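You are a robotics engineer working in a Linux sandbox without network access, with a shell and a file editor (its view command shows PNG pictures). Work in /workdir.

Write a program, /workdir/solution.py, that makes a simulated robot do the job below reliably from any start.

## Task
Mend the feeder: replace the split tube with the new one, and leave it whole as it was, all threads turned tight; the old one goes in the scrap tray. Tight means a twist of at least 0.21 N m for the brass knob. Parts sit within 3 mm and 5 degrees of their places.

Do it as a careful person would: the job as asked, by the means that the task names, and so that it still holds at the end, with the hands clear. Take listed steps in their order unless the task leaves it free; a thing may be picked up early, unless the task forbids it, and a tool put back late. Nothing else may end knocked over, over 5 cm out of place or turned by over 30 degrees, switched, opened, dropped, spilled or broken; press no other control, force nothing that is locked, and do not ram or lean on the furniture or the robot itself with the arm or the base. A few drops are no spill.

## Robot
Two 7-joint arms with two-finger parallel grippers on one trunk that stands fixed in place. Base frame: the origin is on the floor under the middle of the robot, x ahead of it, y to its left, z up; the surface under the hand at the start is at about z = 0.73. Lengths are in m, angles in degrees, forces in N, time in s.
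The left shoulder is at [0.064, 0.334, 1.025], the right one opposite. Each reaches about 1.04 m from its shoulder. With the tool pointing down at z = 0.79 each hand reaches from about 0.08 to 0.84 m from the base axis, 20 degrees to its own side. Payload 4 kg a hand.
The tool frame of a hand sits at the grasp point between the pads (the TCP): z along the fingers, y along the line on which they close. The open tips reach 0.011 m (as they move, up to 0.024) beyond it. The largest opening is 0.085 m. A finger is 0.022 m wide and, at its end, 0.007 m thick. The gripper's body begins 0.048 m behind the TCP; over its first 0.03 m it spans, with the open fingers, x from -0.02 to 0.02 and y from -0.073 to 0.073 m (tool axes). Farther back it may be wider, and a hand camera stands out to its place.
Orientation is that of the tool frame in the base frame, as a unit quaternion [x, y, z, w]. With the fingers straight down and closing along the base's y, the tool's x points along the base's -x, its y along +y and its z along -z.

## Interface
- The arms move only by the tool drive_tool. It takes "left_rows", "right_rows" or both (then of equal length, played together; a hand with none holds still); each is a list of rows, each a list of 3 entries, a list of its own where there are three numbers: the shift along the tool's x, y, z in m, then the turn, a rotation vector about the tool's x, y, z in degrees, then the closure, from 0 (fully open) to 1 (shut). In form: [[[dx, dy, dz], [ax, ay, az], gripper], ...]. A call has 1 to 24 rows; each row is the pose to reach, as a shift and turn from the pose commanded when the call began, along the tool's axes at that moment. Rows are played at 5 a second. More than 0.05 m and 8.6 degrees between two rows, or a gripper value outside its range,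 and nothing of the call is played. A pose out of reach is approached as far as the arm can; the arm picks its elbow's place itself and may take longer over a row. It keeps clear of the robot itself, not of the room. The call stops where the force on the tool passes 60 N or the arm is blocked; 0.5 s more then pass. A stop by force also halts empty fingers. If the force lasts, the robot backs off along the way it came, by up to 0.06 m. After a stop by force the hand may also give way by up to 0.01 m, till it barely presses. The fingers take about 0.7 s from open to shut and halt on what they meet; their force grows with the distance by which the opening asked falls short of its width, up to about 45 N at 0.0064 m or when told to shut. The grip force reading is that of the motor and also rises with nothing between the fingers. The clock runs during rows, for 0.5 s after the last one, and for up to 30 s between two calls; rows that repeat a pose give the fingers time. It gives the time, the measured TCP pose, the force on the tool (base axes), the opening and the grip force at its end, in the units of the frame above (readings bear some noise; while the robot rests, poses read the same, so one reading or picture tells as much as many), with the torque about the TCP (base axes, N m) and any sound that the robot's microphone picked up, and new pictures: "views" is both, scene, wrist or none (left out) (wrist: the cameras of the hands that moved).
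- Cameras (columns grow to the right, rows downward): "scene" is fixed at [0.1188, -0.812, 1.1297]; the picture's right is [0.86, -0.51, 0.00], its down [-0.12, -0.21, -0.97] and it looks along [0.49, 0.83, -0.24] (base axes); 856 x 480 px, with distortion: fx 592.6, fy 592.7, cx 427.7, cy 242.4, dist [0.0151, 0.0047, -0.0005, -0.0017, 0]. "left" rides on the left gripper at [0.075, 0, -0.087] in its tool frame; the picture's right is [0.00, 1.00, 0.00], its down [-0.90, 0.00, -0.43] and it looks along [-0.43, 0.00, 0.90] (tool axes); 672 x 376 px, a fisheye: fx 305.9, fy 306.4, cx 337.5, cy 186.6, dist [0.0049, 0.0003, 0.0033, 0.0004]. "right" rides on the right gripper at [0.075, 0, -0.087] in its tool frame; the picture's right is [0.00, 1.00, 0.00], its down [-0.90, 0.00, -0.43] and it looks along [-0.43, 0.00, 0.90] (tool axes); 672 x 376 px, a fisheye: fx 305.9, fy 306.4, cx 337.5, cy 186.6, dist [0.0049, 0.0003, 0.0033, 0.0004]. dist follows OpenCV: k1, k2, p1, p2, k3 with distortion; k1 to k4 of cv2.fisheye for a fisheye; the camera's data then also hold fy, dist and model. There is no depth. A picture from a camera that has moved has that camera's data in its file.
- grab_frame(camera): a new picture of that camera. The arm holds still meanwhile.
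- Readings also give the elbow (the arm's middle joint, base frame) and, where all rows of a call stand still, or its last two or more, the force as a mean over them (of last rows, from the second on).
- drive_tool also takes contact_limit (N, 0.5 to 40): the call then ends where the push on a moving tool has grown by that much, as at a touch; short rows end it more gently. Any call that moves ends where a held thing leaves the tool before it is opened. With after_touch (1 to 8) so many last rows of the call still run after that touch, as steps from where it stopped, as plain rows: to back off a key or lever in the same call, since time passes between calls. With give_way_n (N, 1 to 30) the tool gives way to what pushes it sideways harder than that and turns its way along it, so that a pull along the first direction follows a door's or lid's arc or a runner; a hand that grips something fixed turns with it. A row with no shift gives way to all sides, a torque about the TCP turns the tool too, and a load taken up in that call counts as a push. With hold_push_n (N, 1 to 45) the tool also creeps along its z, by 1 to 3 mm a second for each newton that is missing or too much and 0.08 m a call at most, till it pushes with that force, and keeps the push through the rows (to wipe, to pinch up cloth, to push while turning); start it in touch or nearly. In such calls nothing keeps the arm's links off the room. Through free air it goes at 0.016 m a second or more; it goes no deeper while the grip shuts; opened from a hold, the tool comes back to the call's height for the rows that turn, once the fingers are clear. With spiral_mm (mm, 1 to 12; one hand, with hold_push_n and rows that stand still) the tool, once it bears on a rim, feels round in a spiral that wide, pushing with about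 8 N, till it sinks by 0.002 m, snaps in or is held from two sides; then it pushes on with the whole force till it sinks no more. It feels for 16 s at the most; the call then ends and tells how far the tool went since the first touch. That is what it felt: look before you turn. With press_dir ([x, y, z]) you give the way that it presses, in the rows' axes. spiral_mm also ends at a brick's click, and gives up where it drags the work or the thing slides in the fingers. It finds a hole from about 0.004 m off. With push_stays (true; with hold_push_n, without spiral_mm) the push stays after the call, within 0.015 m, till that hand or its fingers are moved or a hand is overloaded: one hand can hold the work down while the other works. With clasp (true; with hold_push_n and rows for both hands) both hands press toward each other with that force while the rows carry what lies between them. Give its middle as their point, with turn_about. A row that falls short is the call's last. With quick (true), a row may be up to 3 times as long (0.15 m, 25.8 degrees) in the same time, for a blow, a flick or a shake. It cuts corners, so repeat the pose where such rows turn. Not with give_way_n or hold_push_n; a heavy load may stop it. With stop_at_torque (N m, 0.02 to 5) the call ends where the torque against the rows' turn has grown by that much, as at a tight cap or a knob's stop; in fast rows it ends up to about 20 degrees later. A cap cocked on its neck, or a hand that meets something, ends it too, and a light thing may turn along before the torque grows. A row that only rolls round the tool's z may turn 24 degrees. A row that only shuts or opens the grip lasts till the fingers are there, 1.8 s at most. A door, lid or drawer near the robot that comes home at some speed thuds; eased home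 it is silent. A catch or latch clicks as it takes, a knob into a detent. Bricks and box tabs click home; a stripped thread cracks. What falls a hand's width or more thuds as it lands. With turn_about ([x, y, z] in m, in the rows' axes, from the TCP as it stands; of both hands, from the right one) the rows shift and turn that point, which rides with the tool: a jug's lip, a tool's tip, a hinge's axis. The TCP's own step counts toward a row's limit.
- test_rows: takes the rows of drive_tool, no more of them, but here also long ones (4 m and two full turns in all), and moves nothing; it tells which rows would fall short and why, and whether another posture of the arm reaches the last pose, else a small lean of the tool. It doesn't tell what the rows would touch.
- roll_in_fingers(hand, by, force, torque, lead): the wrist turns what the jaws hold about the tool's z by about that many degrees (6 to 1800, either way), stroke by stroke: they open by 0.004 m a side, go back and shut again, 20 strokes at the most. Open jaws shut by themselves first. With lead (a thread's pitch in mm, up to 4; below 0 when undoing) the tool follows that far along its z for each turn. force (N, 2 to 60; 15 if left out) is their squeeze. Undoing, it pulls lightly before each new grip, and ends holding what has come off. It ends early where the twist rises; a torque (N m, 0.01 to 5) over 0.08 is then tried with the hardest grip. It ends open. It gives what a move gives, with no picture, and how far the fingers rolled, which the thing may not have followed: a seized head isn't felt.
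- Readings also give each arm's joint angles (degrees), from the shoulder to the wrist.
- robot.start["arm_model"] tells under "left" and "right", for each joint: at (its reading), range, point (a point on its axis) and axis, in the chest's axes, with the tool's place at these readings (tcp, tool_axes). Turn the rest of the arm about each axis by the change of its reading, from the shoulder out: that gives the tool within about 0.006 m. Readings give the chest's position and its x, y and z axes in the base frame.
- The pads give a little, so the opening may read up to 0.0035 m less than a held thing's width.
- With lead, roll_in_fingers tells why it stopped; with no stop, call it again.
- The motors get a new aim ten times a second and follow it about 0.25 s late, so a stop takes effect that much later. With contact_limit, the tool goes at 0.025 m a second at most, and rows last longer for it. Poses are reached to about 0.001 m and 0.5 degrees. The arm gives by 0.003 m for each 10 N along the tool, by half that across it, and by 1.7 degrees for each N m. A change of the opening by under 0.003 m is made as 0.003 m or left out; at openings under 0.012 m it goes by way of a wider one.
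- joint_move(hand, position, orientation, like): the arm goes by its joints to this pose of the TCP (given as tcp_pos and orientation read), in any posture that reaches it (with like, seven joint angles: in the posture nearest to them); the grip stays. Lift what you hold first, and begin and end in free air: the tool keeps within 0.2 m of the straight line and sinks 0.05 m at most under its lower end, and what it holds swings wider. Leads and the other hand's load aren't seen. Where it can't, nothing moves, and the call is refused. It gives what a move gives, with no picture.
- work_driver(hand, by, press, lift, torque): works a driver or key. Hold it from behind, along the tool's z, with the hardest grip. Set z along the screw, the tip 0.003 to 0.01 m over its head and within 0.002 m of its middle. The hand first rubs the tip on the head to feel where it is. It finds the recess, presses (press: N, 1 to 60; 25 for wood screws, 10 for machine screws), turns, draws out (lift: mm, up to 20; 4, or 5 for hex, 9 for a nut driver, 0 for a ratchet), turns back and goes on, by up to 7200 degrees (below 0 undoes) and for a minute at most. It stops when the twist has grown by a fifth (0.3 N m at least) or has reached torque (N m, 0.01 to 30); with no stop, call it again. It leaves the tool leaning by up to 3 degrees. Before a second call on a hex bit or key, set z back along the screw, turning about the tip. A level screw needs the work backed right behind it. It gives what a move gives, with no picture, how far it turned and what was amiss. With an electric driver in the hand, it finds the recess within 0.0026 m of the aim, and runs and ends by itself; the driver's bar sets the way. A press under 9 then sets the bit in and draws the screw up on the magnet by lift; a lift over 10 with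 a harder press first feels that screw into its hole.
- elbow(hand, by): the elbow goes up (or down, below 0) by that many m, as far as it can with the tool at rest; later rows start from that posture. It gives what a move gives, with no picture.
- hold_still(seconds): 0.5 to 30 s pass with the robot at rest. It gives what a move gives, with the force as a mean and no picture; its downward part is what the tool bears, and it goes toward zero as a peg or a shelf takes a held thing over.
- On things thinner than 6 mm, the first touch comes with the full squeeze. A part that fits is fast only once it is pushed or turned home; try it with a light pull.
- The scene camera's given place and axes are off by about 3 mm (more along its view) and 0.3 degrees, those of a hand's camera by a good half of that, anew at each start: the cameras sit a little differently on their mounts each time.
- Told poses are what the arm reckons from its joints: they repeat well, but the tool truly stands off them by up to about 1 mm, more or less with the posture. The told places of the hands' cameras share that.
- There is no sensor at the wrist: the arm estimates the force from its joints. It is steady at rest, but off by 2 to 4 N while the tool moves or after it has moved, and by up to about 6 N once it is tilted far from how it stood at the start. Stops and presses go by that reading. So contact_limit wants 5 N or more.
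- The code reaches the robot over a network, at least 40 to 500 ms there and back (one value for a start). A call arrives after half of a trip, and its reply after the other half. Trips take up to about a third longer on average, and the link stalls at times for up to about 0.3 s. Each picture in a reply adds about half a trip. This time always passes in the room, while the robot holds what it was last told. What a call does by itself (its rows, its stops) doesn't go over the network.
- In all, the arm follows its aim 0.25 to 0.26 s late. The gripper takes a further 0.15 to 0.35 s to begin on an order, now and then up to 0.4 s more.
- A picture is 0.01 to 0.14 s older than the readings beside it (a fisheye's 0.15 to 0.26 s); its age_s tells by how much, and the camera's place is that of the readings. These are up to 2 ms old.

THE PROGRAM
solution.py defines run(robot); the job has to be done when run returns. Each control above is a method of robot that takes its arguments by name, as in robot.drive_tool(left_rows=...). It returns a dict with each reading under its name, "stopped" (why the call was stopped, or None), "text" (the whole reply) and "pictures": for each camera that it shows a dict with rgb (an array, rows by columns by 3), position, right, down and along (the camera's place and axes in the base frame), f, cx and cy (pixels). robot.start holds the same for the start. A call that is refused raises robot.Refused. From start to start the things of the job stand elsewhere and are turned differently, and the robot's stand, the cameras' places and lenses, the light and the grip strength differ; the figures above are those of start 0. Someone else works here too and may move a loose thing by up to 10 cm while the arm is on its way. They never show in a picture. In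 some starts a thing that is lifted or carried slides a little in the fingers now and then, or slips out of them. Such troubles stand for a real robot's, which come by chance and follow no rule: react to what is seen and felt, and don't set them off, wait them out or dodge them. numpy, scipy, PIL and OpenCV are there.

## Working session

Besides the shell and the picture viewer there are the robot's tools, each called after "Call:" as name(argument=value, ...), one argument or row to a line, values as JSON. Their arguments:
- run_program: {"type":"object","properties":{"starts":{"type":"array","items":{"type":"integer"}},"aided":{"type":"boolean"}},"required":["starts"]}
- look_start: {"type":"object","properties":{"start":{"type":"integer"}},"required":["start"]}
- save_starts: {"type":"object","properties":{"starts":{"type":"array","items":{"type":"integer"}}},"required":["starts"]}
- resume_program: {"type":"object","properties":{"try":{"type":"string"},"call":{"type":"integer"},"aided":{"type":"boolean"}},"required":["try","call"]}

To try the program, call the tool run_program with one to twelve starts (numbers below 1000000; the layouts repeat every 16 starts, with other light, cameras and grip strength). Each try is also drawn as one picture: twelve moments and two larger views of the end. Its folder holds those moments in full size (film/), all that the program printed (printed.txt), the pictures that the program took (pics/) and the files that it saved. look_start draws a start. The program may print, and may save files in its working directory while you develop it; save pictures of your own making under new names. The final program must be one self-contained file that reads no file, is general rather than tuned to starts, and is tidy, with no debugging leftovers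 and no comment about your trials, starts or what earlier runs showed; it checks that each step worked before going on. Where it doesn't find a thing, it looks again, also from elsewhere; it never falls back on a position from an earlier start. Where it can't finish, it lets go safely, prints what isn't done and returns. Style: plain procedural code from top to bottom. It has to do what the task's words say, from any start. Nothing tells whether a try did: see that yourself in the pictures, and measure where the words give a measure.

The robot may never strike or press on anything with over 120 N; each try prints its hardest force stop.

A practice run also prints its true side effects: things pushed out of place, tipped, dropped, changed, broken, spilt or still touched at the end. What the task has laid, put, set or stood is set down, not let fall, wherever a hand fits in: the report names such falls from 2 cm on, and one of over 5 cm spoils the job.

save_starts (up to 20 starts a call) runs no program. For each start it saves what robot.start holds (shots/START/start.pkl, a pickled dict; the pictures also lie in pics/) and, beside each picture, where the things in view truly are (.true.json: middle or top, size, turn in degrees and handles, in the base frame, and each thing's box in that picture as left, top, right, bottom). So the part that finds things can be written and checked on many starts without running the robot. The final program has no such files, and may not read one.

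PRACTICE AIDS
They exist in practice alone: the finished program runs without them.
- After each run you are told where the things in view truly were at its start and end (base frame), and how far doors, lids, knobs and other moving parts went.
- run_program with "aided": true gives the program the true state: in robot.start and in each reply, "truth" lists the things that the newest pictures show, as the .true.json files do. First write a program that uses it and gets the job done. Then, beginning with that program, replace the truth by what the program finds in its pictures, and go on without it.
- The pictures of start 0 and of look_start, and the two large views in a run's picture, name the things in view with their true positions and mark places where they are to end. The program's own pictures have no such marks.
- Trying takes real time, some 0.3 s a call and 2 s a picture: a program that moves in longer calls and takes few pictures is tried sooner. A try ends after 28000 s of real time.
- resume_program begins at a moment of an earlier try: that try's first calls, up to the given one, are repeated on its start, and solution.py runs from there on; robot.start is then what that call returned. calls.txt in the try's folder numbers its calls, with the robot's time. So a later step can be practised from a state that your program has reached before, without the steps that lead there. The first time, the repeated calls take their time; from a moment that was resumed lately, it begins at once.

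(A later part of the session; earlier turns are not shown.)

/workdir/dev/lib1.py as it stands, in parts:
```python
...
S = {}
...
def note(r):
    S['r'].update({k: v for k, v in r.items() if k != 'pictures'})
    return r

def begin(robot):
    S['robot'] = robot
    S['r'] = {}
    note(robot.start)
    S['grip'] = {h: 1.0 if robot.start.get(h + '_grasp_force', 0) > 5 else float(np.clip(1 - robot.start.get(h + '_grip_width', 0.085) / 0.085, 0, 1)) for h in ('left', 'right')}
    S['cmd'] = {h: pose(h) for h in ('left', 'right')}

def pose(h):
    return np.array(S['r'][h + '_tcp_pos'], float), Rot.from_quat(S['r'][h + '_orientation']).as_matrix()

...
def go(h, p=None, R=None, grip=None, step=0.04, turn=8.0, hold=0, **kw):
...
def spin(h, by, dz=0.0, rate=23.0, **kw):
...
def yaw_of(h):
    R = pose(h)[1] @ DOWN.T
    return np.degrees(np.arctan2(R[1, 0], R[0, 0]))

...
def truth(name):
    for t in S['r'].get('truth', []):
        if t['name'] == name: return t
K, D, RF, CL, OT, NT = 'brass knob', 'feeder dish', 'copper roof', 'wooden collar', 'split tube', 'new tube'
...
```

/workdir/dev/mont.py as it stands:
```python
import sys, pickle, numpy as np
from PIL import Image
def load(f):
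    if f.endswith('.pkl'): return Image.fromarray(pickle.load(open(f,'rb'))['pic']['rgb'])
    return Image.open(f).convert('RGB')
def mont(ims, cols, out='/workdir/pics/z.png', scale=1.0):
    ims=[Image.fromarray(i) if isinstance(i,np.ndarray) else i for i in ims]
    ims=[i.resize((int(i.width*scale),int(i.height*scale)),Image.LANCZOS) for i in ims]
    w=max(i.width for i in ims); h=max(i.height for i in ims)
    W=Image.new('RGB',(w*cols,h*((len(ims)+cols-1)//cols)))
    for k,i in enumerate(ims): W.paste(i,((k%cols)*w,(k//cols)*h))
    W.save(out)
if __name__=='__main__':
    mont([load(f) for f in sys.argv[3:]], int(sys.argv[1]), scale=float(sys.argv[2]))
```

Call:
resume_program(
  try="007_start0",
  call=134,
  aided=true,
)

```text
start 0: the program ran to its end; ended at 282 s after 45 calls; force stops 0; side effects: feeder knob is still touched; picture: runs/008_start0/film.png
truly, at the start (base frame, m): feeder dish middle [0.581, -0.167, 0.819], turned -157.0 degrees; new tube middle [0.538, -0.373, 0.78], turned 92.0 degrees; copper roof middle [0.581, -0.167, 0.875], turned -157.0 degrees; brass knob middle [0.581, -0.167, 0.909], turned -157.0 degrees; split tube middle [0.581, -0.167, 0.79], turned -157.0 degrees; feeder scrap top [0.63, 0.2, 0.734], turned -90.0 degrees
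truly, at the end (base frame, m): feeder dish middle [0.581, -0.167, 0.819], turned -157.0 degrees; new tube middle [0.58, -0.167, 0.79], turned 92.0 degrees; wooden collar middle [0.58, -0.167, 0.843], turned -163.0 degrees; copper roof middle [0.58, -0.167, 0.875], turned -146.0 degrees; brass knob middle [0.581, -0.167, 0.917], turned 7.0 degrees; split tube middle [0.63, 0.2, 0.784], turned -127.0 degrees; feeder scrap top [0.63, 0.2, 0.734], turned -90.0 degrees; bird feeder leaflet middle [0.865, 0.029, 0.863], turned -83.0 degrees; scrap tray middle [0.63, 0.2, 0.747], turned -90.0 degrees
14.9 F [0.0, 1.8, 0.5] Mz 0.01 w 0.0767 g 0.1 
       [('dish', [0.581, -0.167, 0.819], -157.0, 0, [0.73, 0.908]), ('llar', [0.58, -0.167, 0.843], -163.0, 0, [0.832, 0.854])]
roof t 255.0 p [0.4002, -0.1991, 0.7813] e [0.2, -0.1, -0.7] yaw 180.0 j7 -18.6 F [-0.2, 0.6, 3.6] Mz 0.23 w 0.0277 g 45.0 
       [('dish', [0.581, -0.167, 0.819], -157.0, 0, [0.73, 0.908]), ('roof', [0.4, -0.199, 0.751], -145.0, 0, [0.73, 0.772])]
over t 259.3 p [0.5825, -0.1672, 0.9643] e [0.0, -0.2, -0.7] yaw 180.0 j7 -15.6 F [1.1, -0.7, 1.6] Mz 0.18 w 0.0277 g 44.0 
       [('dish', [0.581, -0.167, 0.819], -157.0, 0, [0.73, 0.908]), ('roof', [0.581, -0.167, 0.934], -145.0, 0, [0.913, 0.955])]
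enter t 262.5 p [0.5827, -0.1676, 0.9395] e [0.2, -0.6, -0.5] yaw 180.0 j7 -15.5 F [-0.4, 0.0, -0.2] Mz -0.05 w 0.0277 g 44.9 
       [('dish', [0.581, -0.167, 0.819], -157.0, 0, [0.73, 0.908]), ('roof', [0.582, -0.167, 0.909], -145.0, 0, [0.888, 0.931])]
seat t 265.1 p [0.5811, -0.1671, 0.9052] e [0.0, 0.0, 0.0] yaw 180.0 j7 -15.5 F [0.5, -0.3, 2.9] Mz 0.18 w 0.0277 g 45.1 stopped in row 9 (right hand): the force on the tool changed by as much as was asked; the commanded pose now lies on the row's line, as far along as the tool got
       [('dish', [0.581, -0.167, 0.819], -157.0, 0, [0.73, 0.908]), ('roof', [0.58, -0.167, 0.875], -146.0, 0, [0.854, 0.896])]
open t 266.5 p [0.5811, -0.1672, 0.9053] e [0.0, -0.1, 0.1] yaw 180.0 j7 -15.5 F [0.6, -0.5, 2.8] Mz 0.17 w 0.0508 g 0.2 
       [('dish', [0.581, -0.167, 0.819], -157.0, 0, [0.73, 0.908]), ('roof', [0.58, -0.167, 0.875], -146.0, 0, [0.854, 0.896])]
knob t 273.9 p [0.4204, -0.0487, 0.7565] e [0.4, 0.3, 0.0] yaw 180.0 j7 -37.1 F [1.7, -0.7, 0.8] Mz 0.08 w 0.0295 g 44.7 
       [('dish', [0.581, -0.167, 0.819], -157.0, 0, [0.73, 0.908]), ('knob', [0.42, -0.048, 0.744], -113.0, 0, [0.73, 0.757])]
over t 280.1 p [0.5813, -0.1673, 0.9397] e [0.3, -0.3, -0.3] yaw -60.4 j7 64.1 F [0.2, 0.6, -0.2] Mz 0.34 w 0.0295 g 44.9 
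       [('dish', [0.581, -0.167, 0.819], -157.0, 0, [0.73, 0.908]), ('knob', [0.582, -0.167, 0.927], 7.0, 0, [0.913, 0.94])]
enter t 282.0 p [0.5806, -0.1672, 0.9301] e [0.0, 0.0, 0.0] yaw -60.3 j7 63.7 F [-0.1, 1.4, 1.6] Mz 0.13 w 0.0295 g 44.5 stopped in row 7 (right hand): the force on the tool changed by as much as was asked; the commanded pose now lies on the row's line, as far along as the tool got
       [('dish', [0.581, -0.167, 0.819], -157.0, 0, [0.73, 0.908]), ('knob', [0.581, -0.167, 0.917], 7.0, 0, [0.903, 0.93])]
```

```bash
cd /workdir/runs/008*; cut -c1-200 printed.txt | head -18; tail -1 calls.txt
```

```text
seat t 224.5 p [0.5808, -0.1672, 0.8245] e [0.0, 0.0, 0.0] yaw -159.9 j7 8.8 F [0.0, -1.3, 2.4] Mz 0.28 w 0.0544 g 44.5 stopped in row 12 (right hand): the force on the tool changed by as much as was 
       [('dish', [0.581, -0.167, 0.819], -157.0, 0, [0.73, 0.908]), ('tube', [0.58, -0.167, 0.79], 92.0, 0, [0.74, 0.84])]
open t 225.7 p [0.5808, -0.1672, 0.8244] e [0.0, 0.0, -0.1] yaw -159.9 j7 8.8 F [0.7, -1.0, 1.7] Mz 0.3 w 0.0853 g 0.1 
       [('dish', [0.581, -0.167, 0.819], -157.0, 0, [0.73, 0.908]), ('tube', [0.58, -0.167, 0.79], 92.0, 0, [0.74, 0.84])]
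collar t 236.1 p [0.4216, 0.0393, 0.7619] e [0.6, 0.3, -0.1] yaw 180.0 j7 -44.6 F [-0.7, -0.6, 1.9] Mz 0.19 w 0.058 g 44.8 
       [('dish', [0.581, -0.167, 0.819], -157.0, 0, [0.73, 0.908]), ('llar', [0.421, 0.04, 0.741], -163.0, 0, [0.73, 0.752])]
over t 240.7 p [0.5825, -0.1676, 0.9448] e [0.0, -0.6, -0.2] yaw 180.0 j7 -15.7 F [-2.1, 0.7, 1.9] Mz 0.25 w 0.058 g 44.7 
       [('dish', [0.581, -0.167, 0.819], -157.0, 0, [0.73, 0.908]), ('llar', [0.582, -0.168, 0.924], -163.0, 0, [0.913, 0.935])]
enter t 243.2 p [0.5823, -0.167, 0.9246] e [-0.2, 0.0, -0.4] yaw 180.0 j7 -15.7 F [-0.3, 0.0, 2.2] Mz 0.22 w 0.058 g 44.9 
       [('dish', [0.581, -0.167, 0.819], -157.0, 0, [0.73, 0.908]), ('llar', [0.582, -0.167, 0.904], -163.0, 0, [0.893, 0.915])]
seat t 246.9 p [0.5809, -0.167, 0.8639] e [0.0, 0.0, 0.0] yaw 180.0 j7 -14.9 F [-0.4, 1.6, 1.2] Mz 0.01 w 0.058 g 44.7 stopped in row 14 (right hand): the force on the tool changed by as much as was a
       [('dish', [0.581, -0.167, 0.819], -157.0, 0, [0.73, 0.908]), ('llar', [0.58, -0.167, 0.843], -163.0, 0, [0.832, 0.854])]
open t 248.2 p [0.581, -0.1669, 0.8639] e [0.1, 0.1, 0.0] yaw 180.0 j7 -14.9 F [0.0, 1.8, 0.5] Mz 0.01 w 0.0767 g 0.1 
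       [('dish', [0.581, -0.167, 0.819], -157.0, 0, [0.73, 0.908]), ('llar', [0.58, -0.167, 0.843], -163.0, 0, [0.832, 0.854])]
roof t 255.0 p [0.4002, -0.1991, 0.7813] e [0.2, -0.1, -0.7] yaw 180.0 j7 -18.6 F [-0.2, 0.6, 3.6] Mz 0.23 w 0.0277 g 45.0 
       [('dish', [0.581, -0.167, 0.819], -157.0, 0, [0.73, 0.908]), ('roof', [0.4, -0.199, 0.751], -145.0, 0, [0.73, 0.772])]
over t 259.3 p [0.5825, -0.1672, 0.9643] e [0.0, -0.2, -0.7] yaw 180.0 j7 -15.6 F [1.1, -0.7, 1.6] Mz 0.18 w 0.0277 g 44.0 
       [('dish', [0.581, -0.167, 0.819], -157.0, 0, [0.73, 0.908]), ('roof', [0.581, -0.167, 0.934], -145.0, 0, [0.913, 0.955])]
179 282.0 s drive_tool
```

```bash
cd /workdir; cat > dev/e8.py <<'EOF'

def brief(tag, r):
    k, d = truth(K), truth(D)
    print(tag, 'z', r['right_tcp_pos'][2], 'yaw', round(yaw_of('right'), 1), 'F', r['right_ft_force'], 'Mz', r['right_moment'][2], 'knob', k['yaw'], k['centre'][2], k['tilt'], 'dish', d['yaw'], 'roof', truth(RF)['yaw'], (r['stopped'] or '')[:70], [l for l in r['text'].split('\n') if not l.startswith(('left_', 'right_', 'chest', 'time', 'stopped')) and 'joints allow' not in l])

def run(robot):
    begin(robot)
    c = np.array([0.581, -0.167])
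    h = 'right'
    for k in range(7):
        r = spin(h, 270, 0.00125 * 0.75); brief('turn', r)
        if k == 0:
            p = S['cmd'][h][0]
            r = go(h, p + [0, 0, 0.003], hold=1); brief('pull', r)
            go(h, p)
        go(h, grip=0.45); spin(h, -270); go(h, grip=1.0)
    for k in range(30):
        r = spin(h, 10, 0.00125 / 36); brief('step', r)
        if abs(truth(D)['yaw'] + 157) > 3: break
EOF
cat dev/lib1.py dev/e8.py > solution.py
```

```text
(no output)
```

Call:
resume_program(
  try="008_start0",
  call=179,
  aided=true,
)

```text
start 0: the program ran to its end; ended at 389 s after 60 calls; force stops 0; side effects: feeder knob is still touched; picture: runs/009_start0/film.png
truly, at the start (base frame, m): feeder dish middle [0.581, -0.167, 0.819], turned -157.0 degrees; new tube middle [0.538, -0.373, 0.78], turned 92.0 degrees; copper roof middle [0.581, -0.167, 0.875], turned -157.0 degrees; brass knob middle [0.581, -0.167, 0.909], turned -157.0 degrees; split tube middle [0.581, -0.167, 0.79], turned -157.0 degrees; feeder scrap top [0.63, 0.2, 0.734], turned -90.0 degrees
truly, at the end (base frame, m): feeder dish middle [0.581, -0.167, 0.819], turned -157.0 degrees; new tube middle [0.58, -0.167, 0.79], turned 92.0 degrees; wooden collar middle [0.58, -0.167, 0.843], turned -163.0 degrees; copper roof middle [0.58, -0.167, 0.875], turned -146.0 degrees; brass knob middle [0.581, -0.167, 0.909], turned -17.0 degrees; split tube middle [0.63, 0.2, 0.784], turned -127.0 degrees; feeder scrap top [0.63, 0.2, 0.734], turned -90.0 degrees; bird feeder leaflet middle [0.865, 0.029, 0.863], turned -83.0 degrees; scrap tray middle [0.63, 0.2, 0.747], turned -90.0 degrees
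F [-0.5, 0.7, 3.4] Mz 0.17 knob -134.0 0.91 0 dish -157.0 roof -146.0  []
step z 0.9243 yaw -120.3 F [-0.3, -0.6, 5.0] Mz 0.19 knob -144.0 0.91 0 dish -157.0 roof -146.0  []
step z 0.9243 yaw -130.1 F [-0.8, 1.3, 0.6] Mz 0.16 knob -154.0 0.91 0 dish -157.0 roof -146.0  []
step z 0.9243 yaw -140.2 F [0.1, 0.4, 1.2] Mz 0.18 knob -164.0 0.91 0 dish -157.0 roof -146.0  []
step z 0.9242 yaw -150.2 F [1.5, 0.6, -0.1] Mz 0.2 knob -174.0 0.91 0 dish -157.0 roof -146.0  []
step z 0.9242 yaw -159.9 F [0.4, 1.3, 1.3] Mz 0.15 knob 176.0 0.91 0 dish -157.0 roof -146.0  []
step z 0.9242 yaw -170.0 F [0.6, -0.6, 1.8] Mz 0.26 knob 166.0 0.91 0 dish -157.0 roof -146.0  []
step z 0.9242 yaw -179.9 F [-0.2, 1.1, 0.5] Mz 0.19 knob 156.0 0.91 0 dish -157.0 roof -146.0  []
step z 0.9242 yaw 170.0 F [-0.1, 0.8, 2.3] Mz 0.08 knob 146.0 0.91 0 dish -157.0 roof -146.0  []
step z 0.9241 yaw 160.1 F [0.7, 0.5, 2.3] Mz 0.07 knob 136.0 0.91 0 dish -157.0 roof -146.0  []
step z 0.9241 yaw 149.9 F [0.1, -1.6, 0.7] Mz 0.29 knob 126.0 0.91 0 dish -157.0 roof -146.0  []
step z 0.9241 yaw 139.9 F [1.4, -0.9, 1.7] Mz 0.17 knob 116.0 0.91 0 dish -157.0 roof -146.0  []
step z 0.924 yaw 129.9 F [0.6, -0.6, 2.3] Mz 0.12 knob 106.0 0.91 0 dish -157.0 roof -146.0  []
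step z 0.924 yaw 120.0 F [-1.9, -1.9, 2.1] Mz 0.17 knob 96.0 0.91 0 dish -157.0 roof -146.0  []
step z 0.924 yaw 110.0 F [-1.1, -2.5, -0.1] Mz 0.2 knob 86.0 0.91 0 dish -157.0 roof -146.0  []
step z 0.9239 yaw 99.8 F [-1.5, -1.9, 2.0] Mz 0.04 knob 76.0 0.91 0 dish -157.0 roof -146.0  []
step z 0.9239 yaw 89.8 F [-1.8, -4.2, 1.1] Mz 0.17 knob 66.0 0.91 0 dish -157.0 roof -146.0  []
step z 0.9239 yaw 79.7 F [-1.6, -2.3, 0.3] Mz 0.03 knob 56.0 0.91 0 dish -157.0 roof -146.0  []
step z 0.9238 yaw 69.9 F [-0.5, -1.7, 1.5] Mz 0.14 knob 46.0 0.91 0 dish -157.0 roof -146.0  []
step z 0.9238 yaw 59.9 F [-2.2, -1.5, -0.3] Mz 0.05 knob 36.0 0.91 0 dish -157.0 roof -146.0  []
step z 0.9238 yaw 49.9 F [-1.8, -2.7, 2.0] Mz 0.19 knob 26.0 0.909 0 dish -157.0 roof -146.0  []
step z 0.9237 yaw 40.1 F [-2.3, -2.3, 2.7] Mz 0.23 knob 16.0 0.909 0 dish -157.0 roof -146.0  []
step z 0.9237 yaw 30.1 F [-0.5, -0.6, 0.1] Mz 0.28 knob 6.0 0.909 0 dish -157.0 roof -146.0  []
step z 0.9237 yaw 20.0 F [-0.5, -3.2, 2.3] Mz 0.11 knob -4.0 0.909 0 dish -157.0 roof -146.0  []
step z 0.9237 yaw 10.6 F [-0.1, -1.7, 1.4] Mz 0.73 knob -13.0 0.909 0 dish -157.0 roof -146.0  []
step z 0.9238 yaw 0.7 F [-1.2, -0.6, 2.2] Mz 0.72 knob -17.0 0.909 0 dish -157.0 roof -146.0  []
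```

```bash
cd /workdir/runs/009*; cut -c1-200 printed.txt | head -16; tail -1 calls.txt
```

```text
turn z 0.9291 yaw 30.0 F [0.2, -0.8, 0.9] Mz 0.14 knob 97.0 0.916 0 dish -157.0 roof -146.0  []
pull z 0.9291 yaw 30.3 F [1.6, -0.5, -6.0] Mz 0.14 knob 97.0 0.916 0 dish -157.0 roof -146.0  []
turn z 0.9283 yaw 29.9 F [-0.5, -1.2, -1.0] Mz 0.08 knob -173.0 0.915 0 dish -157.0 roof -146.0  []
turn z 0.9273 yaw 29.7 F [-1.2, -0.5, 0.3] Mz 0.17 knob -84.0 0.914 0 dish -157.0 roof -146.0  []
turn z 0.9268 yaw 29.9 F [-1.3, -1.6, 1.6] Mz 0.04 knob 6.0 0.913 0 dish -157.0 roof -146.0  []
turn z 0.9255 yaw 29.8 F [-0.3, -2.4, -0.8] Mz 0.29 knob 96.0 0.912 0 dish -157.0 roof -146.0  []
turn z 0.9252 yaw 29.9 F [-3.3, -0.6, 2.5] Mz 0.26 knob -174.0 0.911 0 dish -157.0 roof -146.0  []
turn z 0.9246 yaw 29.4 F [-1.3, -2.8, 0.6] Mz 0.08 knob -84.0 0.91 0 dish -157.0 roof -146.0  []
step z 0.9245 yaw -69.9 F [-0.1, -1.3, 2.6] Mz 0.07 knob -94.0 0.91 0 dish -157.0 roof -146.0  []
step z 0.9245 yaw -79.9 F [-0.6, -0.1, 2.2] Mz 0.19 knob -104.0 0.91 0 dish -157.0 roof -146.0  []
step z 0.9244 yaw -90.2 F [0.1, 0.5, 4.2] Mz 0.19 knob -114.0 0.91 0 dish -157.0 roof -146.0  []
step z 0.9244 yaw -100.1 F [-1.6, -0.4, 4.9] Mz 0.17 knob -124.0 0.91 0 dish -157.0 roof -146.0  []
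step z 0.9244 yaw -110.2 F [-0.5, 0.7, 3.4] Mz 0.17 knob -134.0 0.91 0 dish -157.0 roof -146.0  []
step z 0.9243 yaw -120.3 F [-0.3, -0.6, 5.0] Mz 0.19 knob -144.0 0.91 0 dish -157.0 roof -146.0  []
step z 0.9243 yaw -130.1 F [-0.8, 1.3, 0.6] Mz 0.16 knob -154.0 0.91 0 dish -157.0 roof -146.0  []
step z 0.9243 yaw -140.2 F [0.1, 0.4, 1.2] Mz 0.18 knob -164.0 0.91 0 dish -157.0 roof -146.0  []
239 388.8 s drive_tool
```

```bash
cd /workdir; cat >> dev/lib1.py <<'EOF'

def brief(tag, r):
    k, d = truth(K), truth(D)
    print(tag, 'z', r['right_tcp_pos'][2], 'e', round(1000 * (pose('right')[0][2] - S['cmd']['right'][0][2]), 1), 'yaw', round(yaw_of('right'), 1), 'F', r['right_ft_force'], 'Mz', r['right_moment'][2], 'knob', k['yaw'], k['centre'], k['tilt'], 'dish', d['yaw'], d['centre'][2], (r['stopped'] or '')[:90], [l for l in r['text'].split('\n') if not l.startswith(('left_', 'right_', 'chest', 'time', 'stopped')) and 'joints allow' not in l])
EOF
cat > dev/e9.py <<'EOF'

def run(robot):
    begin(robot)
    h = 'right'
    p = S['cmd'][h][0].copy()
    r = go(h, p + [0, 0, 0.003], hold=1); brief('pull', r)
    r = go(h, p - [0, 0, 0.001], hold=1); brief('back', r)
    go(h, grip=0.45); spin(h, 250); go(h, grip=1.0)
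    for k in range(3):
        r = spin(h, -80); brief('ccw', r)
    r = go(h, p + [0, 0, 0.003], hold=1); brief('pull', r)
    r = go(h, p - [0, 0, 0.001], hold=1); brief('back', r)
    r = spin(h, 20); brief('cw', r)
    r = go(h, p + [0, 0, 0.003], hold=1); brief('pull', r)
    r = go(h, p - [0, 0, 0.001], hold=1); brief('back', r)
    r = spin(h, 60); brief('cw', r)
    r = go(h, p + [0, 0, 0.003], hold=1); brief('pull', r)
    r = go(h, p + [0, 0, 0.006], hold=1); brief('pull', r)
    r = go(h, p - [0, 0, 0.001], hold=1); brief('back', r)
    go(h, grip=0.45); spin(h, 150); go(h, grip=1.0)
    for k in range(4):
        r = spin(h, -50); brief('ccw', r)
    r = go(h, p + [0, 0, 0.003], hold=1); brief('pull', r)
EOF
cat dev/lib1.py dev/e9.py > solution.py; grep -n "" runs/009*/calls.txt | sed -n '205,212p'
```

```text
205:205 353.0 s drive_tool
206:206 357.4 s drive_tool
207:207 358.6 s drive_tool
208:208 362.9 s drive_tool
209:209 365.6 s drive_tool
210:210 366.3 s drive_tool
211:211 367.1 s drive_tool
212:212 367.8 s drive_tool
```

Call:
resume_program(
  try="008_start0",
  call=179,
  aided=true,
)

```text
start 0: the program ran to its end; ended at 316 s after 25 calls; force stops 0; side effects: feeder knob is still touched; picture: runs/010_start0/film.png
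truly, at the start (base frame, m): feeder dish middle [0.581, -0.167, 0.819], turned -157.0 degrees; new tube middle [0.538, -0.373, 0.78], turned 92.0 degrees; copper roof middle [0.581, -0.167, 0.875], turned -157.0 degrees; brass knob middle [0.581, -0.167, 0.909], turned -157.0 degrees; split tube middle [0.581, -0.167, 0.79], turned -157.0 degrees; feeder scrap top [0.63, 0.2, 0.734], turned -90.0 degrees
truly, at the end (base frame, m): feeder dish middle [0.582, -0.168, 0.819], turned -158.0 degrees; new tube middle [0.581, -0.167, 0.79], turned 92.0 degrees; copper roof middle [0.581, -0.167, 0.875], turned -146.0 degrees; brass knob middle [0.582, -0.167, 0.919], turned 9.0 degrees; split tube middle [0.63, 0.2, 0.784], turned -127.0 degrees; feeder scrap top [0.63, 0.2, 0.734], turned -90.0 degrees; bird feeder leaflet middle [0.865, 0.029, 0.863], turned -83.0 degrees; scrap tray middle [0.63, 0.2, 0.747], turned -90.0 degrees
pull z 0.9331 e 0.1 yaw -60.4 F [0.1, -0.7, -3.4] Mz 0.1 knob 7.0 [0.581, -0.167, 0.92] 0 dish -157.0 0.819  []
back z 0.9301 e 1.1 yaw -60.4 F [-0.8, -1.8, 1.6] Mz 0.11 knob 7.0 [0.581, -0.167, 0.917] 0 dish -157.0 0.819  []
ccw z 0.9288 e -0.2 yaw 129.9 F [-0.9, -0.4, 1.2] Mz 0.19 knob 87.0 [0.581, -0.167, 0.917] 1 dish -157.0 0.819  []
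ccw z 0.9288 e -0.2 yaw -149.9 F [-4.1, -0.4, 1.0] Mz 0.17 knob 168.0 [0.581, -0.167, 0.917] 0 dish -157.0 0.819  []
ccw z 0.9291 e 0.1 yaw -69.8 F [-3.5, -2.0, 1.2] Mz 0.1 knob -112.0 [0.581, -0.167, 0.917] 1 dish -157.0 0.819  []
pull z 0.9318 e -1.2 yaw -69.9 F [-0.6, -1.6, -1.9] Mz 0.14 knob -112.0 [0.581, -0.167, 0.92] 1 dish -157.0 0.819  []
back z 0.9294 e 0.4 yaw -70.0 F [-0.9, -1.7, 1.4] Mz 0.2 knob -112.0 [0.581, -0.167, 0.918] 1 dish -157.0 0.819  []
cw z 0.9287 e -0.3 yaw -90.3 F [-2.5, -2.0, 1.4] Mz 0.08 knob -132.0 [0.581, -0.167, 0.917] 0 dish -157.0 0.819  []
pull z 0.9287 e -4.3 yaw -90.2 F [-1.4, -1.7, -8.7] Mz 0.01 knob -132.0 [0.581, -0.167, 0.917] 0 dish -157.0 0.819  []
back z 0.9287 e -0.3 yaw -90.2 F [-2.5, -2.9, -4.1] Mz 0.03 knob -132.0 [0.581, -0.167, 0.917] 0 dish -157.0 0.819  []
cw z 0.9286 e -0.4 yaw -149.9 F [-4.9, -3.1, -3.0] Mz 0.34 knob 168.0 [0.581, -0.167, 0.917] 0 dish -158.0 0.819  []
pull z 0.9287 e -4.3 yaw -149.9 F [-2.9, -0.5, -9.4] Mz 0.31 knob 168.0 [0.581, -0.167, 0.917] 0 dish -158.0 0.819  []
pull z 0.9292 e -6.8 yaw -150.0 F [0.1, -0.7, -16.8] Mz 0.27 knob 168.0 [0.582, -0.167, 0.918] 0 dish -158.0 0.82  []
back z 0.9284 e -0.6 yaw -150.1 F [-1.4, -1.5, -6.6] Mz 0.3 knob 168.0 [0.582, -0.168, 0.917] 0 dish -158.0 0.819  []
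ccw z 0.9293 e 0.3 yaw 110.0 F [0.7, -0.4, -0.3] Mz -0.03 knob -142.0 [0.582, -0.168, 0.917] 0 dish -158.0 0.819  []
ccw z 0.9293 e 0.3 yaw 160.0 F [0.1, 0.2, 1.4] Mz 0.22 knob -92.0 [0.582, -0.167, 0.917] 0 dish -158.0 0.819  []
ccw z 0.9293 e 0.3 yaw -150.0 F [-1.6, -1.8, 0.2] Mz 0.11 knob -42.0 [0.582, -0.167, 0.917] 0 dish -158.0 0.819  []
ccw z 0.9293 e 0.3 yaw -99.7 F [-0.4, -4.1, 1.6] Mz 0.16 knob 9.0 [0.582, -0.167, 0.917] 0 dish -158.0 0.819  []
pull z 0.9316 e -1.4 yaw -99.7 F [0.2, -4.0, -1.7] Mz 0.16 knob 9.0 [0.582, -0.167, 0.919] 0 dish -158.0 0.819  []
```

```bash
cd /workdir/runs/010*; cut -c1-200 printed.txt | head -2
```

```text
pull z 0.9331 e 0.1 yaw -60.4 F [0.1, -0.7, -3.4] Mz 0.1 knob 7.0 [0.581, -0.167, 0.92] 0 dish -157.0 0.819  []
back z 0.9301 e 1.1 yaw -60.4 F [-0.8, -1.8, 1.6] Mz 0.11 knob 7.0 [0.581, -0.167, 0.917] 0 dish -157.0 0.819  []
```

```bash
cd /workdir; cat > dev/e10.py <<'EOF'

def run(robot):
    begin(robot)
    h = 'right'
    r = spin(h, 230, 0.0008); brief('pre', r)
    go(h, grip=0.45); spin(h, -150); go(h, grip=1.0)
    r = spin(h, 96, 0.0003, rate=4, stop_at_torque=0.3); brief('tight', r); print(r['time'], r['stopped'])
    for k in range(3):
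        r = note(robot.hold_still(seconds=0.5)); brief('hold', r)
    for k in range(8):
        r = spin(h, -2); brief('undo', r)
    r = spin(h, -20); brief('undo', r)
    print(r['time'])
    r = note(robot.roll_in_fingers(hand=h, by=120, force=40, torque=0.35, lead=1.25)); S['cmd'][h] = pose(h); brief('roll', r); print(r['time'], r['stopped'])
    go(h, grip=1.0); brief('grip', S['r'])
    for k in range(10):
        r = spin(h, 2); brief('more', r)
    for k in range(10):
        r = spin(h, -2); brief('undo', r)
EOF
cat dev/lib1.py dev/e10.py > solution.py
```

```text
(no output)
```

Call:
resume_program(
  try="009_start0",
  call=209,
  aided=true,
)

```text
start 0: the program ran to its end; ended at 420 s after 39 calls; force stops 0; side effects: feeder knob is still touched; picture: runs/011_start0/film.png
truly, at the start (base frame, m): feeder dish middle [0.581, -0.167, 0.819], turned -157.0 degrees; new tube middle [0.538, -0.373, 0.78], turned 92.0 degrees; copper roof middle [0.581, -0.167, 0.875], turned -157.0 degrees; brass knob middle [0.581, -0.167, 0.909], turned -157.0 degrees; split tube middle [0.581, -0.167, 0.79], turned -157.0 degrees; feeder scrap top [0.63, 0.2, 0.734], turned -90.0 degrees
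truly, at the end (base frame, m): feeder dish middle [0.581, -0.167, 0.819], turned -157.0 degrees; new tube middle [0.58, -0.167, 0.79], turned 92.0 degrees; copper roof middle [0.58, -0.167, 0.875], turned -146.0 degrees; brass knob middle [0.581, -0.167, 0.909], turned 4.0 degrees; split tube middle [0.63, 0.2, 0.784], turned -127.0 degrees; feeder scrap top [0.63, 0.2, 0.734], turned -90.0 degrees; bird feeder leaflet middle [0.865, 0.029, 0.863], turned -83.0 degrees; scrap tray middle [0.63, 0.2, 0.747], turned -90.0 degrees
0', 'strokes: 2']
403.6 the twist at the wrist rose to the torque asked for
grip z 0.9231 e 0.1 yaw 175.3 F [1.0, -0.8, 2.8] Mz 0.07 knob -14.0 [0.581, -0.167, 0.909] 0 dish -157.0 0.819  []
more z 0.923 e 0.0 yaw 174.2 F [0.3, -2.2, 1.6] Mz 0.61 knob -14.0 [0.581, -0.167, 0.909] 0 dish -157.0 0.819  []
more z 0.923 e 0.0 yaw 171.9 F [-0.1, -1.1, 0.4] Mz 0.6 knob -14.0 [0.581, -0.167, 0.909] 0 dish -157.0 0.819  []
more z 0.923 e 0.0 yaw 169.9 F [-0.9, -1.4, 0.6] Mz 0.61 knob -14.0 [0.581, -0.167, 0.909] 0 dish -157.0 0.819  []
more z 0.923 e 0.0 yaw 167.7 F [-0.1, -0.2, 0.4] Mz 0.55 knob -15.0 [0.581, -0.167, 0.909] 0 dish -157.0 0.819  []
more z 0.9229 e -0.1 yaw 165.6 F [0.9, 0.0, 1.3] Mz 0.55 knob -15.0 [0.581, -0.167, 0.909] 0 dish -157.0 0.819  []
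more z 0.9229 e -0.1 yaw 163.8 F [1.9, -0.7, 0.0] Mz 0.49 knob -15.0 [0.581, -0.167, 0.909] 0 dish -157.0 0.819  []
more z 0.9229 e -0.1 yaw 161.7 F [0.4, -0.8, 0.6] Mz 0.43 knob -15.0 [0.581, -0.167, 0.909] 0 dish -157.0 0.819  []
more z 0.9229 e -0.1 yaw 159.6 F [0.4, 0.6, -0.3] Mz 0.33 knob -15.0 [0.581, -0.167, 0.909] 0 dish -157.0 0.819  []
more z 0.9229 e -0.1 yaw 157.3 F [1.7, 0.6, 1.7] Mz 0.28 knob -15.0 [0.581, -0.167, 0.909] 0 dish -157.0 0.819  []
more z 0.9229 e -0.1 yaw 155.4 F [2.0, -0.6, 2.1] Mz 0.24 knob -15.0 [0.581, -0.167, 0.909] 0 dish -157.0 0.819  []
undo z 0.9229 e -0.1 yaw 156.2 F [0.0, -0.4, 0.9] Mz -0.26 knob -14.0 [0.581, -0.167, 0.909] 0 dish -157.0 0.819  []
undo z 0.9229 e -0.1 yaw 158.4 F [-1.8, -1.1, 0.4] Mz -0.28 knob -12.0 [0.581, -0.167, 0.909] 0 dish -157.0 0.819  []
undo z 0.9229 e -0.1 yaw 160.7 F [0.6, -0.5, 1.9] Mz -0.16 knob -10.0 [0.581, -0.167, 0.909] 0 dish -157.0 0.819  []
undo z 0.9228 e -0.2 yaw 162.6 F [0.9, 1.5, 1.2] Mz 0.03 knob -8.0 [0.581, -0.167, 0.909] 0 dish -157.0 0.819  []
undo z 0.9228 e -0.2 yaw 164.7 F [0.4, -0.1, 0.9] Mz 0.04 knob -6.0 [0.581, -0.167, 0.909] 0 dish -157.0 0.819  []
undo z 0.9228 e -0.2 yaw 166.7 F [-0.7, 1.1, -0.8] Mz -0.03 knob -4.0 [0.581, -0.167, 0.909] 0 dish -157.0 0.819  []
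undo z 0.9228 e -0.2 yaw 168.9 F [0.3, 1.6, 0.8] Mz 0.04 knob -2.0 [0.581, -0.167, 0.909] 0 dish -157.0 0.819  []
undo z 0.9229 e -0.1 yaw 170.7 F [-1.2, 0.8, 0.9] Mz 0.02 knob 0.0 [0.581, -0.167, 0.909] 0 dish -157.0 0.819  []
undo z 0.9229 e -0.1 yaw 173.0 F [-0.4, -0.4, 1.6] Mz -0.04 knob 2.0 [0.581, -0.167, 0.909] 0 dish -157.0 0.819  []
undo z 0.9229 e -0.1 yaw 175.0 F [-0.8, -0.7, 1.6] Mz 0.07 knob 4.0 [0.581, -0.167, 0.909] 0 dish -157.0 0.819  []
```

```bash
cd /workdir/runs/011*; cut -c1-330 printed.txt | sed 's/\[0.58[0-9]*, -0.16[0-9]*, //' | head -22
```

```text
pre z 0.9241 e 0.2 yaw 69.8 F [-2.6, -1.8, 2.2] Mz 0.16 knob 46.0 0.91] 0 dish -157.0 0.819  []
tight z 0.9227 e 0.0 yaw 148.1 F [2.0, 0.3, 0.5] Mz -0.15 knob -9.0 0.909] 0 dish -157.0 0.819 stopped in row 19 (right hand): the torque grew by the amount asked; the commanded pose is []
380.0 stopped in row 19 (right hand): the torque grew by the amount asked; the commanded pose is now the measured one
hold z 0.9227 e 0.0 yaw 148.3 F [1.7, 0.4, 0.2] Mz -0.07 knob -9.0 0.909] 0 dish -157.0 0.819  []
hold z 0.9227 e 0.0 yaw 148.4 F [2.1, 0.7, -0.3] Mz -0.01 knob -9.0 0.909] 0 dish -157.0 0.819  []
hold z 0.9227 e 0.0 yaw 148.5 F [2.5, 1.2, -0.1] Mz 0.04 knob -9.0 0.909] 0 dish -157.0 0.819  []
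undo z 0.9227 e 0.0 yaw 150.1 F [-1.2, 0.0, 1.9] Mz -0.2 knob -8.0 0.909] 0 dish -157.0 0.819  []
undo z 0.9227 e 0.0 yaw 152.0 F [-0.3, -1.9, 2.8] Mz -0.11 knob -6.0 0.909] 0 dish -157.0 0.819  []
undo z 0.9227 e 0.0 yaw 154.2 F [0.8, -1.7, 3.0] Mz 0.02 knob -3.0 0.909] 0 dish -157.0 0.819  []
undo z 0.9228 e 0.1 yaw 156.3 F [-0.6, 0.9, 2.2] Mz 0.02 knob -1.0 0.909] 0 dish -157.0 0.819  []
undo z 0.9228 e 0.1 yaw 158.3 F [1.1, 0.3, 1.3] Mz 0.01 knob 1.0 0.909] 0 dish -157.0 0.819  []
undo z 0.9228 e 0.1 yaw 160.3 F [2.2, 1.7, 1.3] Mz 0.05 knob 3.0 0.909] 0 dish -157.0 0.819  []
undo z 0.9228 e 0.1 yaw 162.4 F [-0.2, -1.3, 1.7] Mz 0.03 knob 5.0 0.909] 0 dish -157.0 0.819  []
undo z 0.9228 e 0.1 yaw 164.4 F [-0.8, 0.0, 1.0] Mz 0.08 knob 7.0 0.909] 0 dish -157.0 0.819  []
undo z 0.9228 e 0.1 yaw -175.5 F [-1.2, 1.8, 1.0] Mz 0.0 knob 27.0 0.909] 0 dish -157.0 0.819  []
390.1
roll z 0.923 e 0.0 yaw 175.2 F [2.1, -0.9, 1.1] Mz 0.17 knob -14.0 0.909] 0 dish -157.0 0.819 the twist at the wrist rose to the torque asked for ['fingers rolled: 31.0', 'strokes: 2']
403.6 the twist at the wrist rose to the torque asked for
grip z 0.9231 e 0.1 yaw 175.3 F [1.0, -0.8, 2.8] Mz 0.07 knob -14.0 0.909] 0 dish -157.0 0.819  []
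more z 0.923 e 0.0 yaw 174.2 F [0.3, -2.2, 1.6] Mz 0.61 knob -14.0 0.909] 0 dish -157.0 0.819  []
more z 0.923 e 0.0 yaw 171.9 F [-0.1, -1.1, 0.4] Mz 0.6 knob -14.0 0.909] 0 dish -157.0 0.819  []
more z 0.923 e 0.0 yaw 169.9 F [-0.9, -1.4, 0.6] Mz 0.61 knob -14.0 0.909] 0 dish -157.0 0.819  []
```

Call:
save_starts(
  starts=[16,17,18,19,20,21,22,23,24,25,26,27,28,29,30,31,32,33,34,35],
)

```text
shots/16: start.pkl, pics/000_scene.true.json, pics/000_right.true.json, pics/000_left.true.json
shots/17: start.pkl, pics/000_scene.true.json, pics/000_right.true.json, pics/000_left.true.json
shots/18: start.pkl, pics/000_scene.true.json, pics/000_right.true.json, pics/000_left.true.json
shots/19: start.pkl, pics/000_scene.true.json, pics/000_right.true.json, pics/000_left.true.json
shots/20: start.pkl, pics/000_scene.true.json, pics/000_right.true.json, pics/000_left.true.json
shots/21: start.pkl, pics/000_scene.true.json, pics/000_right.true.json, pics/000_left.true.json
shots/22: start.pkl, pics/000_scene.true.json, pics/000_right.true.json, pics/000_left.true.json
shots/23: start.pkl, pics/000_scene.true.json, pics/000_right.true.json, pics/000_left.true.json
shots/24: start.pkl, pics/000_scene.true.json, pics/000_right.true.json, pics/000_left.true.json
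shots/25: start.pkl, pics/000_scene.true.json, pics/000_right.true.json, pics/000_left.true.json
shots/26: start.pkl, pics/000_scene.true.json, pics/000_right.true.json, pics/000_left.true.json
shots/27: start.pkl, pics/000_scene.true.json, pics/000_right.true.json, pics/000_left.true.json
shots/28: start.pkl, pics/000_scene.true.json, pics/000_right.true.json, pics/000_left.true.json
shots/29: start.pkl, pics/000_scene.true.json, pics/000_right.true.json, pics/000_left.true.json
shots/30: start.pkl, pics/000_scene.true.json, pics/000_right.true.json, pics/000_left.true.json
shots/31: start.pkl, pics/000_scene.true.json, pics/000_right.true.json, pics/000_left.true.json
shots/32: start.pkl, pics/000_scene.true.json, pics/000_right.true.json, pics/000_left.true.json
shots/33: start.pkl, pics/000_scene.true.json, pics/000_right.true.json, pics/000_left.true.json
shots/34: start.pkl, pics/000_scene.true.json, pics/000_right.true.json, pics/000_left.true.json
shots/35: start.pkl, pics/000_scene.true.json, pics/000_right.true.json, pics/000_left.true.json
```

```bash
cd /workdir; cat > dev/cam.py <<'EOF'
import numpy as np, cv2, pickle, json
from scipy.spatial.transform import Rotation as Rot

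def project(pic, points):
    d = np.asarray(points, float) - pic['position']
    x, y, z = d @ pic['right'], d @ pic['down'], d @ pic['along']
    k = pic['dist']
    if pic['model'] == 'fisheye':
        r = np.hypot(x, y) + 1e-12
        t = np.arctan2(r, z)
        s = t * (1 + k[0] * t**2 + k[1] * t**4 + k[2] * t**6 + k[3] * t**8) / r
        a, b = x * s, y * s
    else:
        x, y = x / z, y / z
        q = x * x + y * y
        s = 1 + k[0] * q + k[1] * q * q
        a = x * s + 2 * k[2] * x * y + k[3] * (q + 2 * x * x)
        b = y * s + k[2] * (q + 2 * y * y) + 2 * k[3] * x * y
    return np.stack([pic['cx'] + pic['f'] * a, pic['cy'] + pic['fy'] * b], -1)

def start(i):
    d = pickle.load(open(f'/workdir/shots/{i}/start.pkl', 'rb'))
    T = {}
    for c in ['scene', 'left', 'right']:
        for t in json.load(open(f'/workdir/shots/{i}/pics/000_{c}.true.json'))['things']: T[t['name']] = t
    return d, T
EOF
cat > dev/col.py <<'EOF'
import sys; sys.path.insert(0,'/workdir/dev')
from cam import *
import itertools
out={}
for i in range(36):
    d,T=start(i)
    for c in ('left','right'):
        pic=d['pictures'][c]; im=cv2.GaussianBlur(pic['rgb'].astype(np.float32),(0,0),0.8)
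        def at(P):
            uv=project(pic,P); ok=(uv[:,0]>0)&(uv[:,0]<671)&(uv[:,1]>0)&(uv[:,1]<228)
            uv=uv[ok].round().astype(int); return im[uv[:,1],uv[:,0]]
        g=np.array([[x,y,0.73] for x in np.arange(.35,.7,.02) for y in np.arange(-.4,.4,.02)])
        tab=np.median(at(g),0)
        f=np.array(T['feeder dish']['centre']); a=np.linspace(0,6.28,40)
        ring=lambda c,r,z: np.c_[c[0]+r*np.cos(a),c[1]+r*np.sin(a),np.full(len(a),z)]
        cam=pic['position']; n=np.array(T['new tube']['centre']); u=(cam-n)[:2]; u/=np.linalg.norm(u); u2=(cam-f)[:2]; u2/=np.linalg.norm(u2)
        S={'table':at(g)[::7],'roof':at(ring(f,0.05,0.864)),'tray':at(ring(T['feeder scrap']['top'],0.03,0.734)),
           'tube':at(np.array([[*(n[:2]+u*0.028),z] for z in np.linspace(0.755,0.785,8)])) if np.linalg.norm((cam-n)[:2])>0.2 else np.zeros((0,3)),
           'dish':at(np.array([[*(f[:2]+u2*r),0.745] for r in np.linspace(0.055,0.075,5)])),
           'knob':at(ring(f,0.007,0.92))}
        for k,v in S.items():
            if len(v): out.setdefault(k,[]).append(v/tab)
        out.setdefault('tab',[]).append(tab[None])
print('table abs', np.percentile(np.vstack(out.pop('tab')),[0,10,50,90,100],axis=0).round())
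for k,v in out.items():
    v=np.vstack(v); L=np.log(v+0.02)
    print(k, len(v), 'G',np.percentile(L[:,1],[3,20,50,80,97]).round(2),'R-G',np.percentile(L[:,0]-L[:,1],[3,20,50,80,97]).round(2),'G-B',np.percentile(L[:,1]-L[:,2],[3,20,50,80,97]).round(2))
EOF
python3 dev/col.py; python3 - <<'EOF'
import sys; sys.path.insert(0,'/workdir/dev')
from cam import *
for i in (0,16,32,1,17):
    d,T=start(i); print(i,T['feeder dish']['centre'],T['feeder dish']['yaw'],T['new tube']['centre'],T['feeder scrap']['top'],d['right_tcp_pos'],d['pictures']['right']['f'],d['pictures']['right']['rgb'].shape,d['pictures']['scene']['position'])
fs=[(start(i)[0]['pictures'][c]) for i in range(36) for c in ('left','right')]
print(np.percentile([[p['f'],p['cx'],p['cy']] for p in fs],[0,50,100],axis=0))
EOF
```

```text
table abs [[150. 131.  94.]
 [186. 158. 120.]
 [212. 192. 149.]
 [240. 219. 185.]
 [254. 240. 192.]]
table 6690 G [-1.36 -0.13  0.02  0.07  0.13] R-G [-0.24 -0.02 -0.    0.02  0.77] G-B [-0.08 -0.03 -0.01  0.04  0.41]
roof 1398 G [-1.29 -1.03 -0.68 -0.23 -0.03] R-G [0.11 0.28 0.49 0.61 0.68] G-B [0.23 0.3  0.37 0.49 0.67]
tray 1642 G [-0.92 -0.82 -0.74 -0.67 -0.59] R-G [0.62 0.69 0.75 0.82 0.88] G-B [-0.13 -0.1  -0.07 -0.03 -0.01]
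tube 316 G [-0.94 -0.7  -0.57 -0.42 -0.23] R-G [-0.31 -0.28 -0.25 -0.22 -0.1 ] G-B [0.6  0.67 0.71 0.74 0.79]
dish 341 G [-1.59 -1.34 -1.16 -0.98 -0.74] R-G [-0.44 -0.37 -0.32 -0.27 -0.22] G-B [-0.16 -0.12 -0.08 -0.05 -0.01]
knob 900 G [-1.06 -0.77 -0.46  0.07  0.26] R-G [-0.07  0.02  0.15  0.26  0.33] G-B [0.09 0.28 0.55 0.74 0.99]
0 [0.581, -0.167, 0.819] -157.0 [0.538, -0.373, 0.78] [0.63, 0.2, 0.734] [0.43, -0.3954, 1.1593] 305.9 (376, 672, 3) [ 0.1188 -0.812   1.1297]
16 [0.581, -0.167, 0.819] -157.0 [0.538, -0.373, 0.78] [0.63, 0.2, 0.734] [0.4556, -0.2952, 1.0932] 305.9 (376, 672, 3) [ 0.1254 -1.5801  1.3629]
32 [0.581, -0.167, 0.819] -157.0 [0.538, -0.373, 0.78] [0.63, 0.2, 0.734] [0.4477, -0.3092, 1.1005] 305.9 (376, 672, 3) [ 0.2033 -0.8501  1.1389]
1 [0.509, 0.07, 0.819] -78.0 [0.521, -0.095, 0.78] [0.63, 0.3, 0.734] [0.4493, -0.0988, 1.0913] 305.9 (376, 672, 3) [-0.0803  0.7017  1.1064]
17 [0.509, 0.07, 0.819] -78.0 [0.521, -0.095, 0.78] [0.63, 0.3, 0.734] [0.3633, -0.0975, 1.1491] 305.9 (376, 672, 3) [ 0.1194 -1.086   1.2348]
[[305.9 337.5 186.6]
 [305.9 337.5 186.6]
 [305.9 337.5 186.6]]
```

```bash
cd /workdir; cat > dev/top.py <<'EOF'
import sys; sys.path.insert(0,'/workdir/dev')
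from cam import *
from mont import mont
ims=[]
for i in (3,4,12,13,14,6,9,15):
    d,T=start(i)
    for c in ('left','right'):
        pic=d['pictures'][c]
        X,Y=np.meshgrid(np.arange(1.1,0.05,-0.004),np.arange(0.7,-0.7,-0.004),indexing='ij')
        uv=project(pic,np.dstack([X,Y,np.full_like(X,0.73)])).astype(np.float32)
        m=cv2.remap(pic['rgb'],uv[...,0],uv[...,1],cv2.INTER_LINEAR)
        for x in (0.2,0.3,0.4): cv2.line(m,(0,int((1.1-x)/0.004)),(350,int((1.1-x)/0.004)),(0,0,255),1)
        cv2.putText(m,f'{i}{c}',(5,15),0,0.5,(255,255,0))
        ims.append(m)
mont(ims,4)
EOF
python3 dev/top.py
```

```text
(no output)
```

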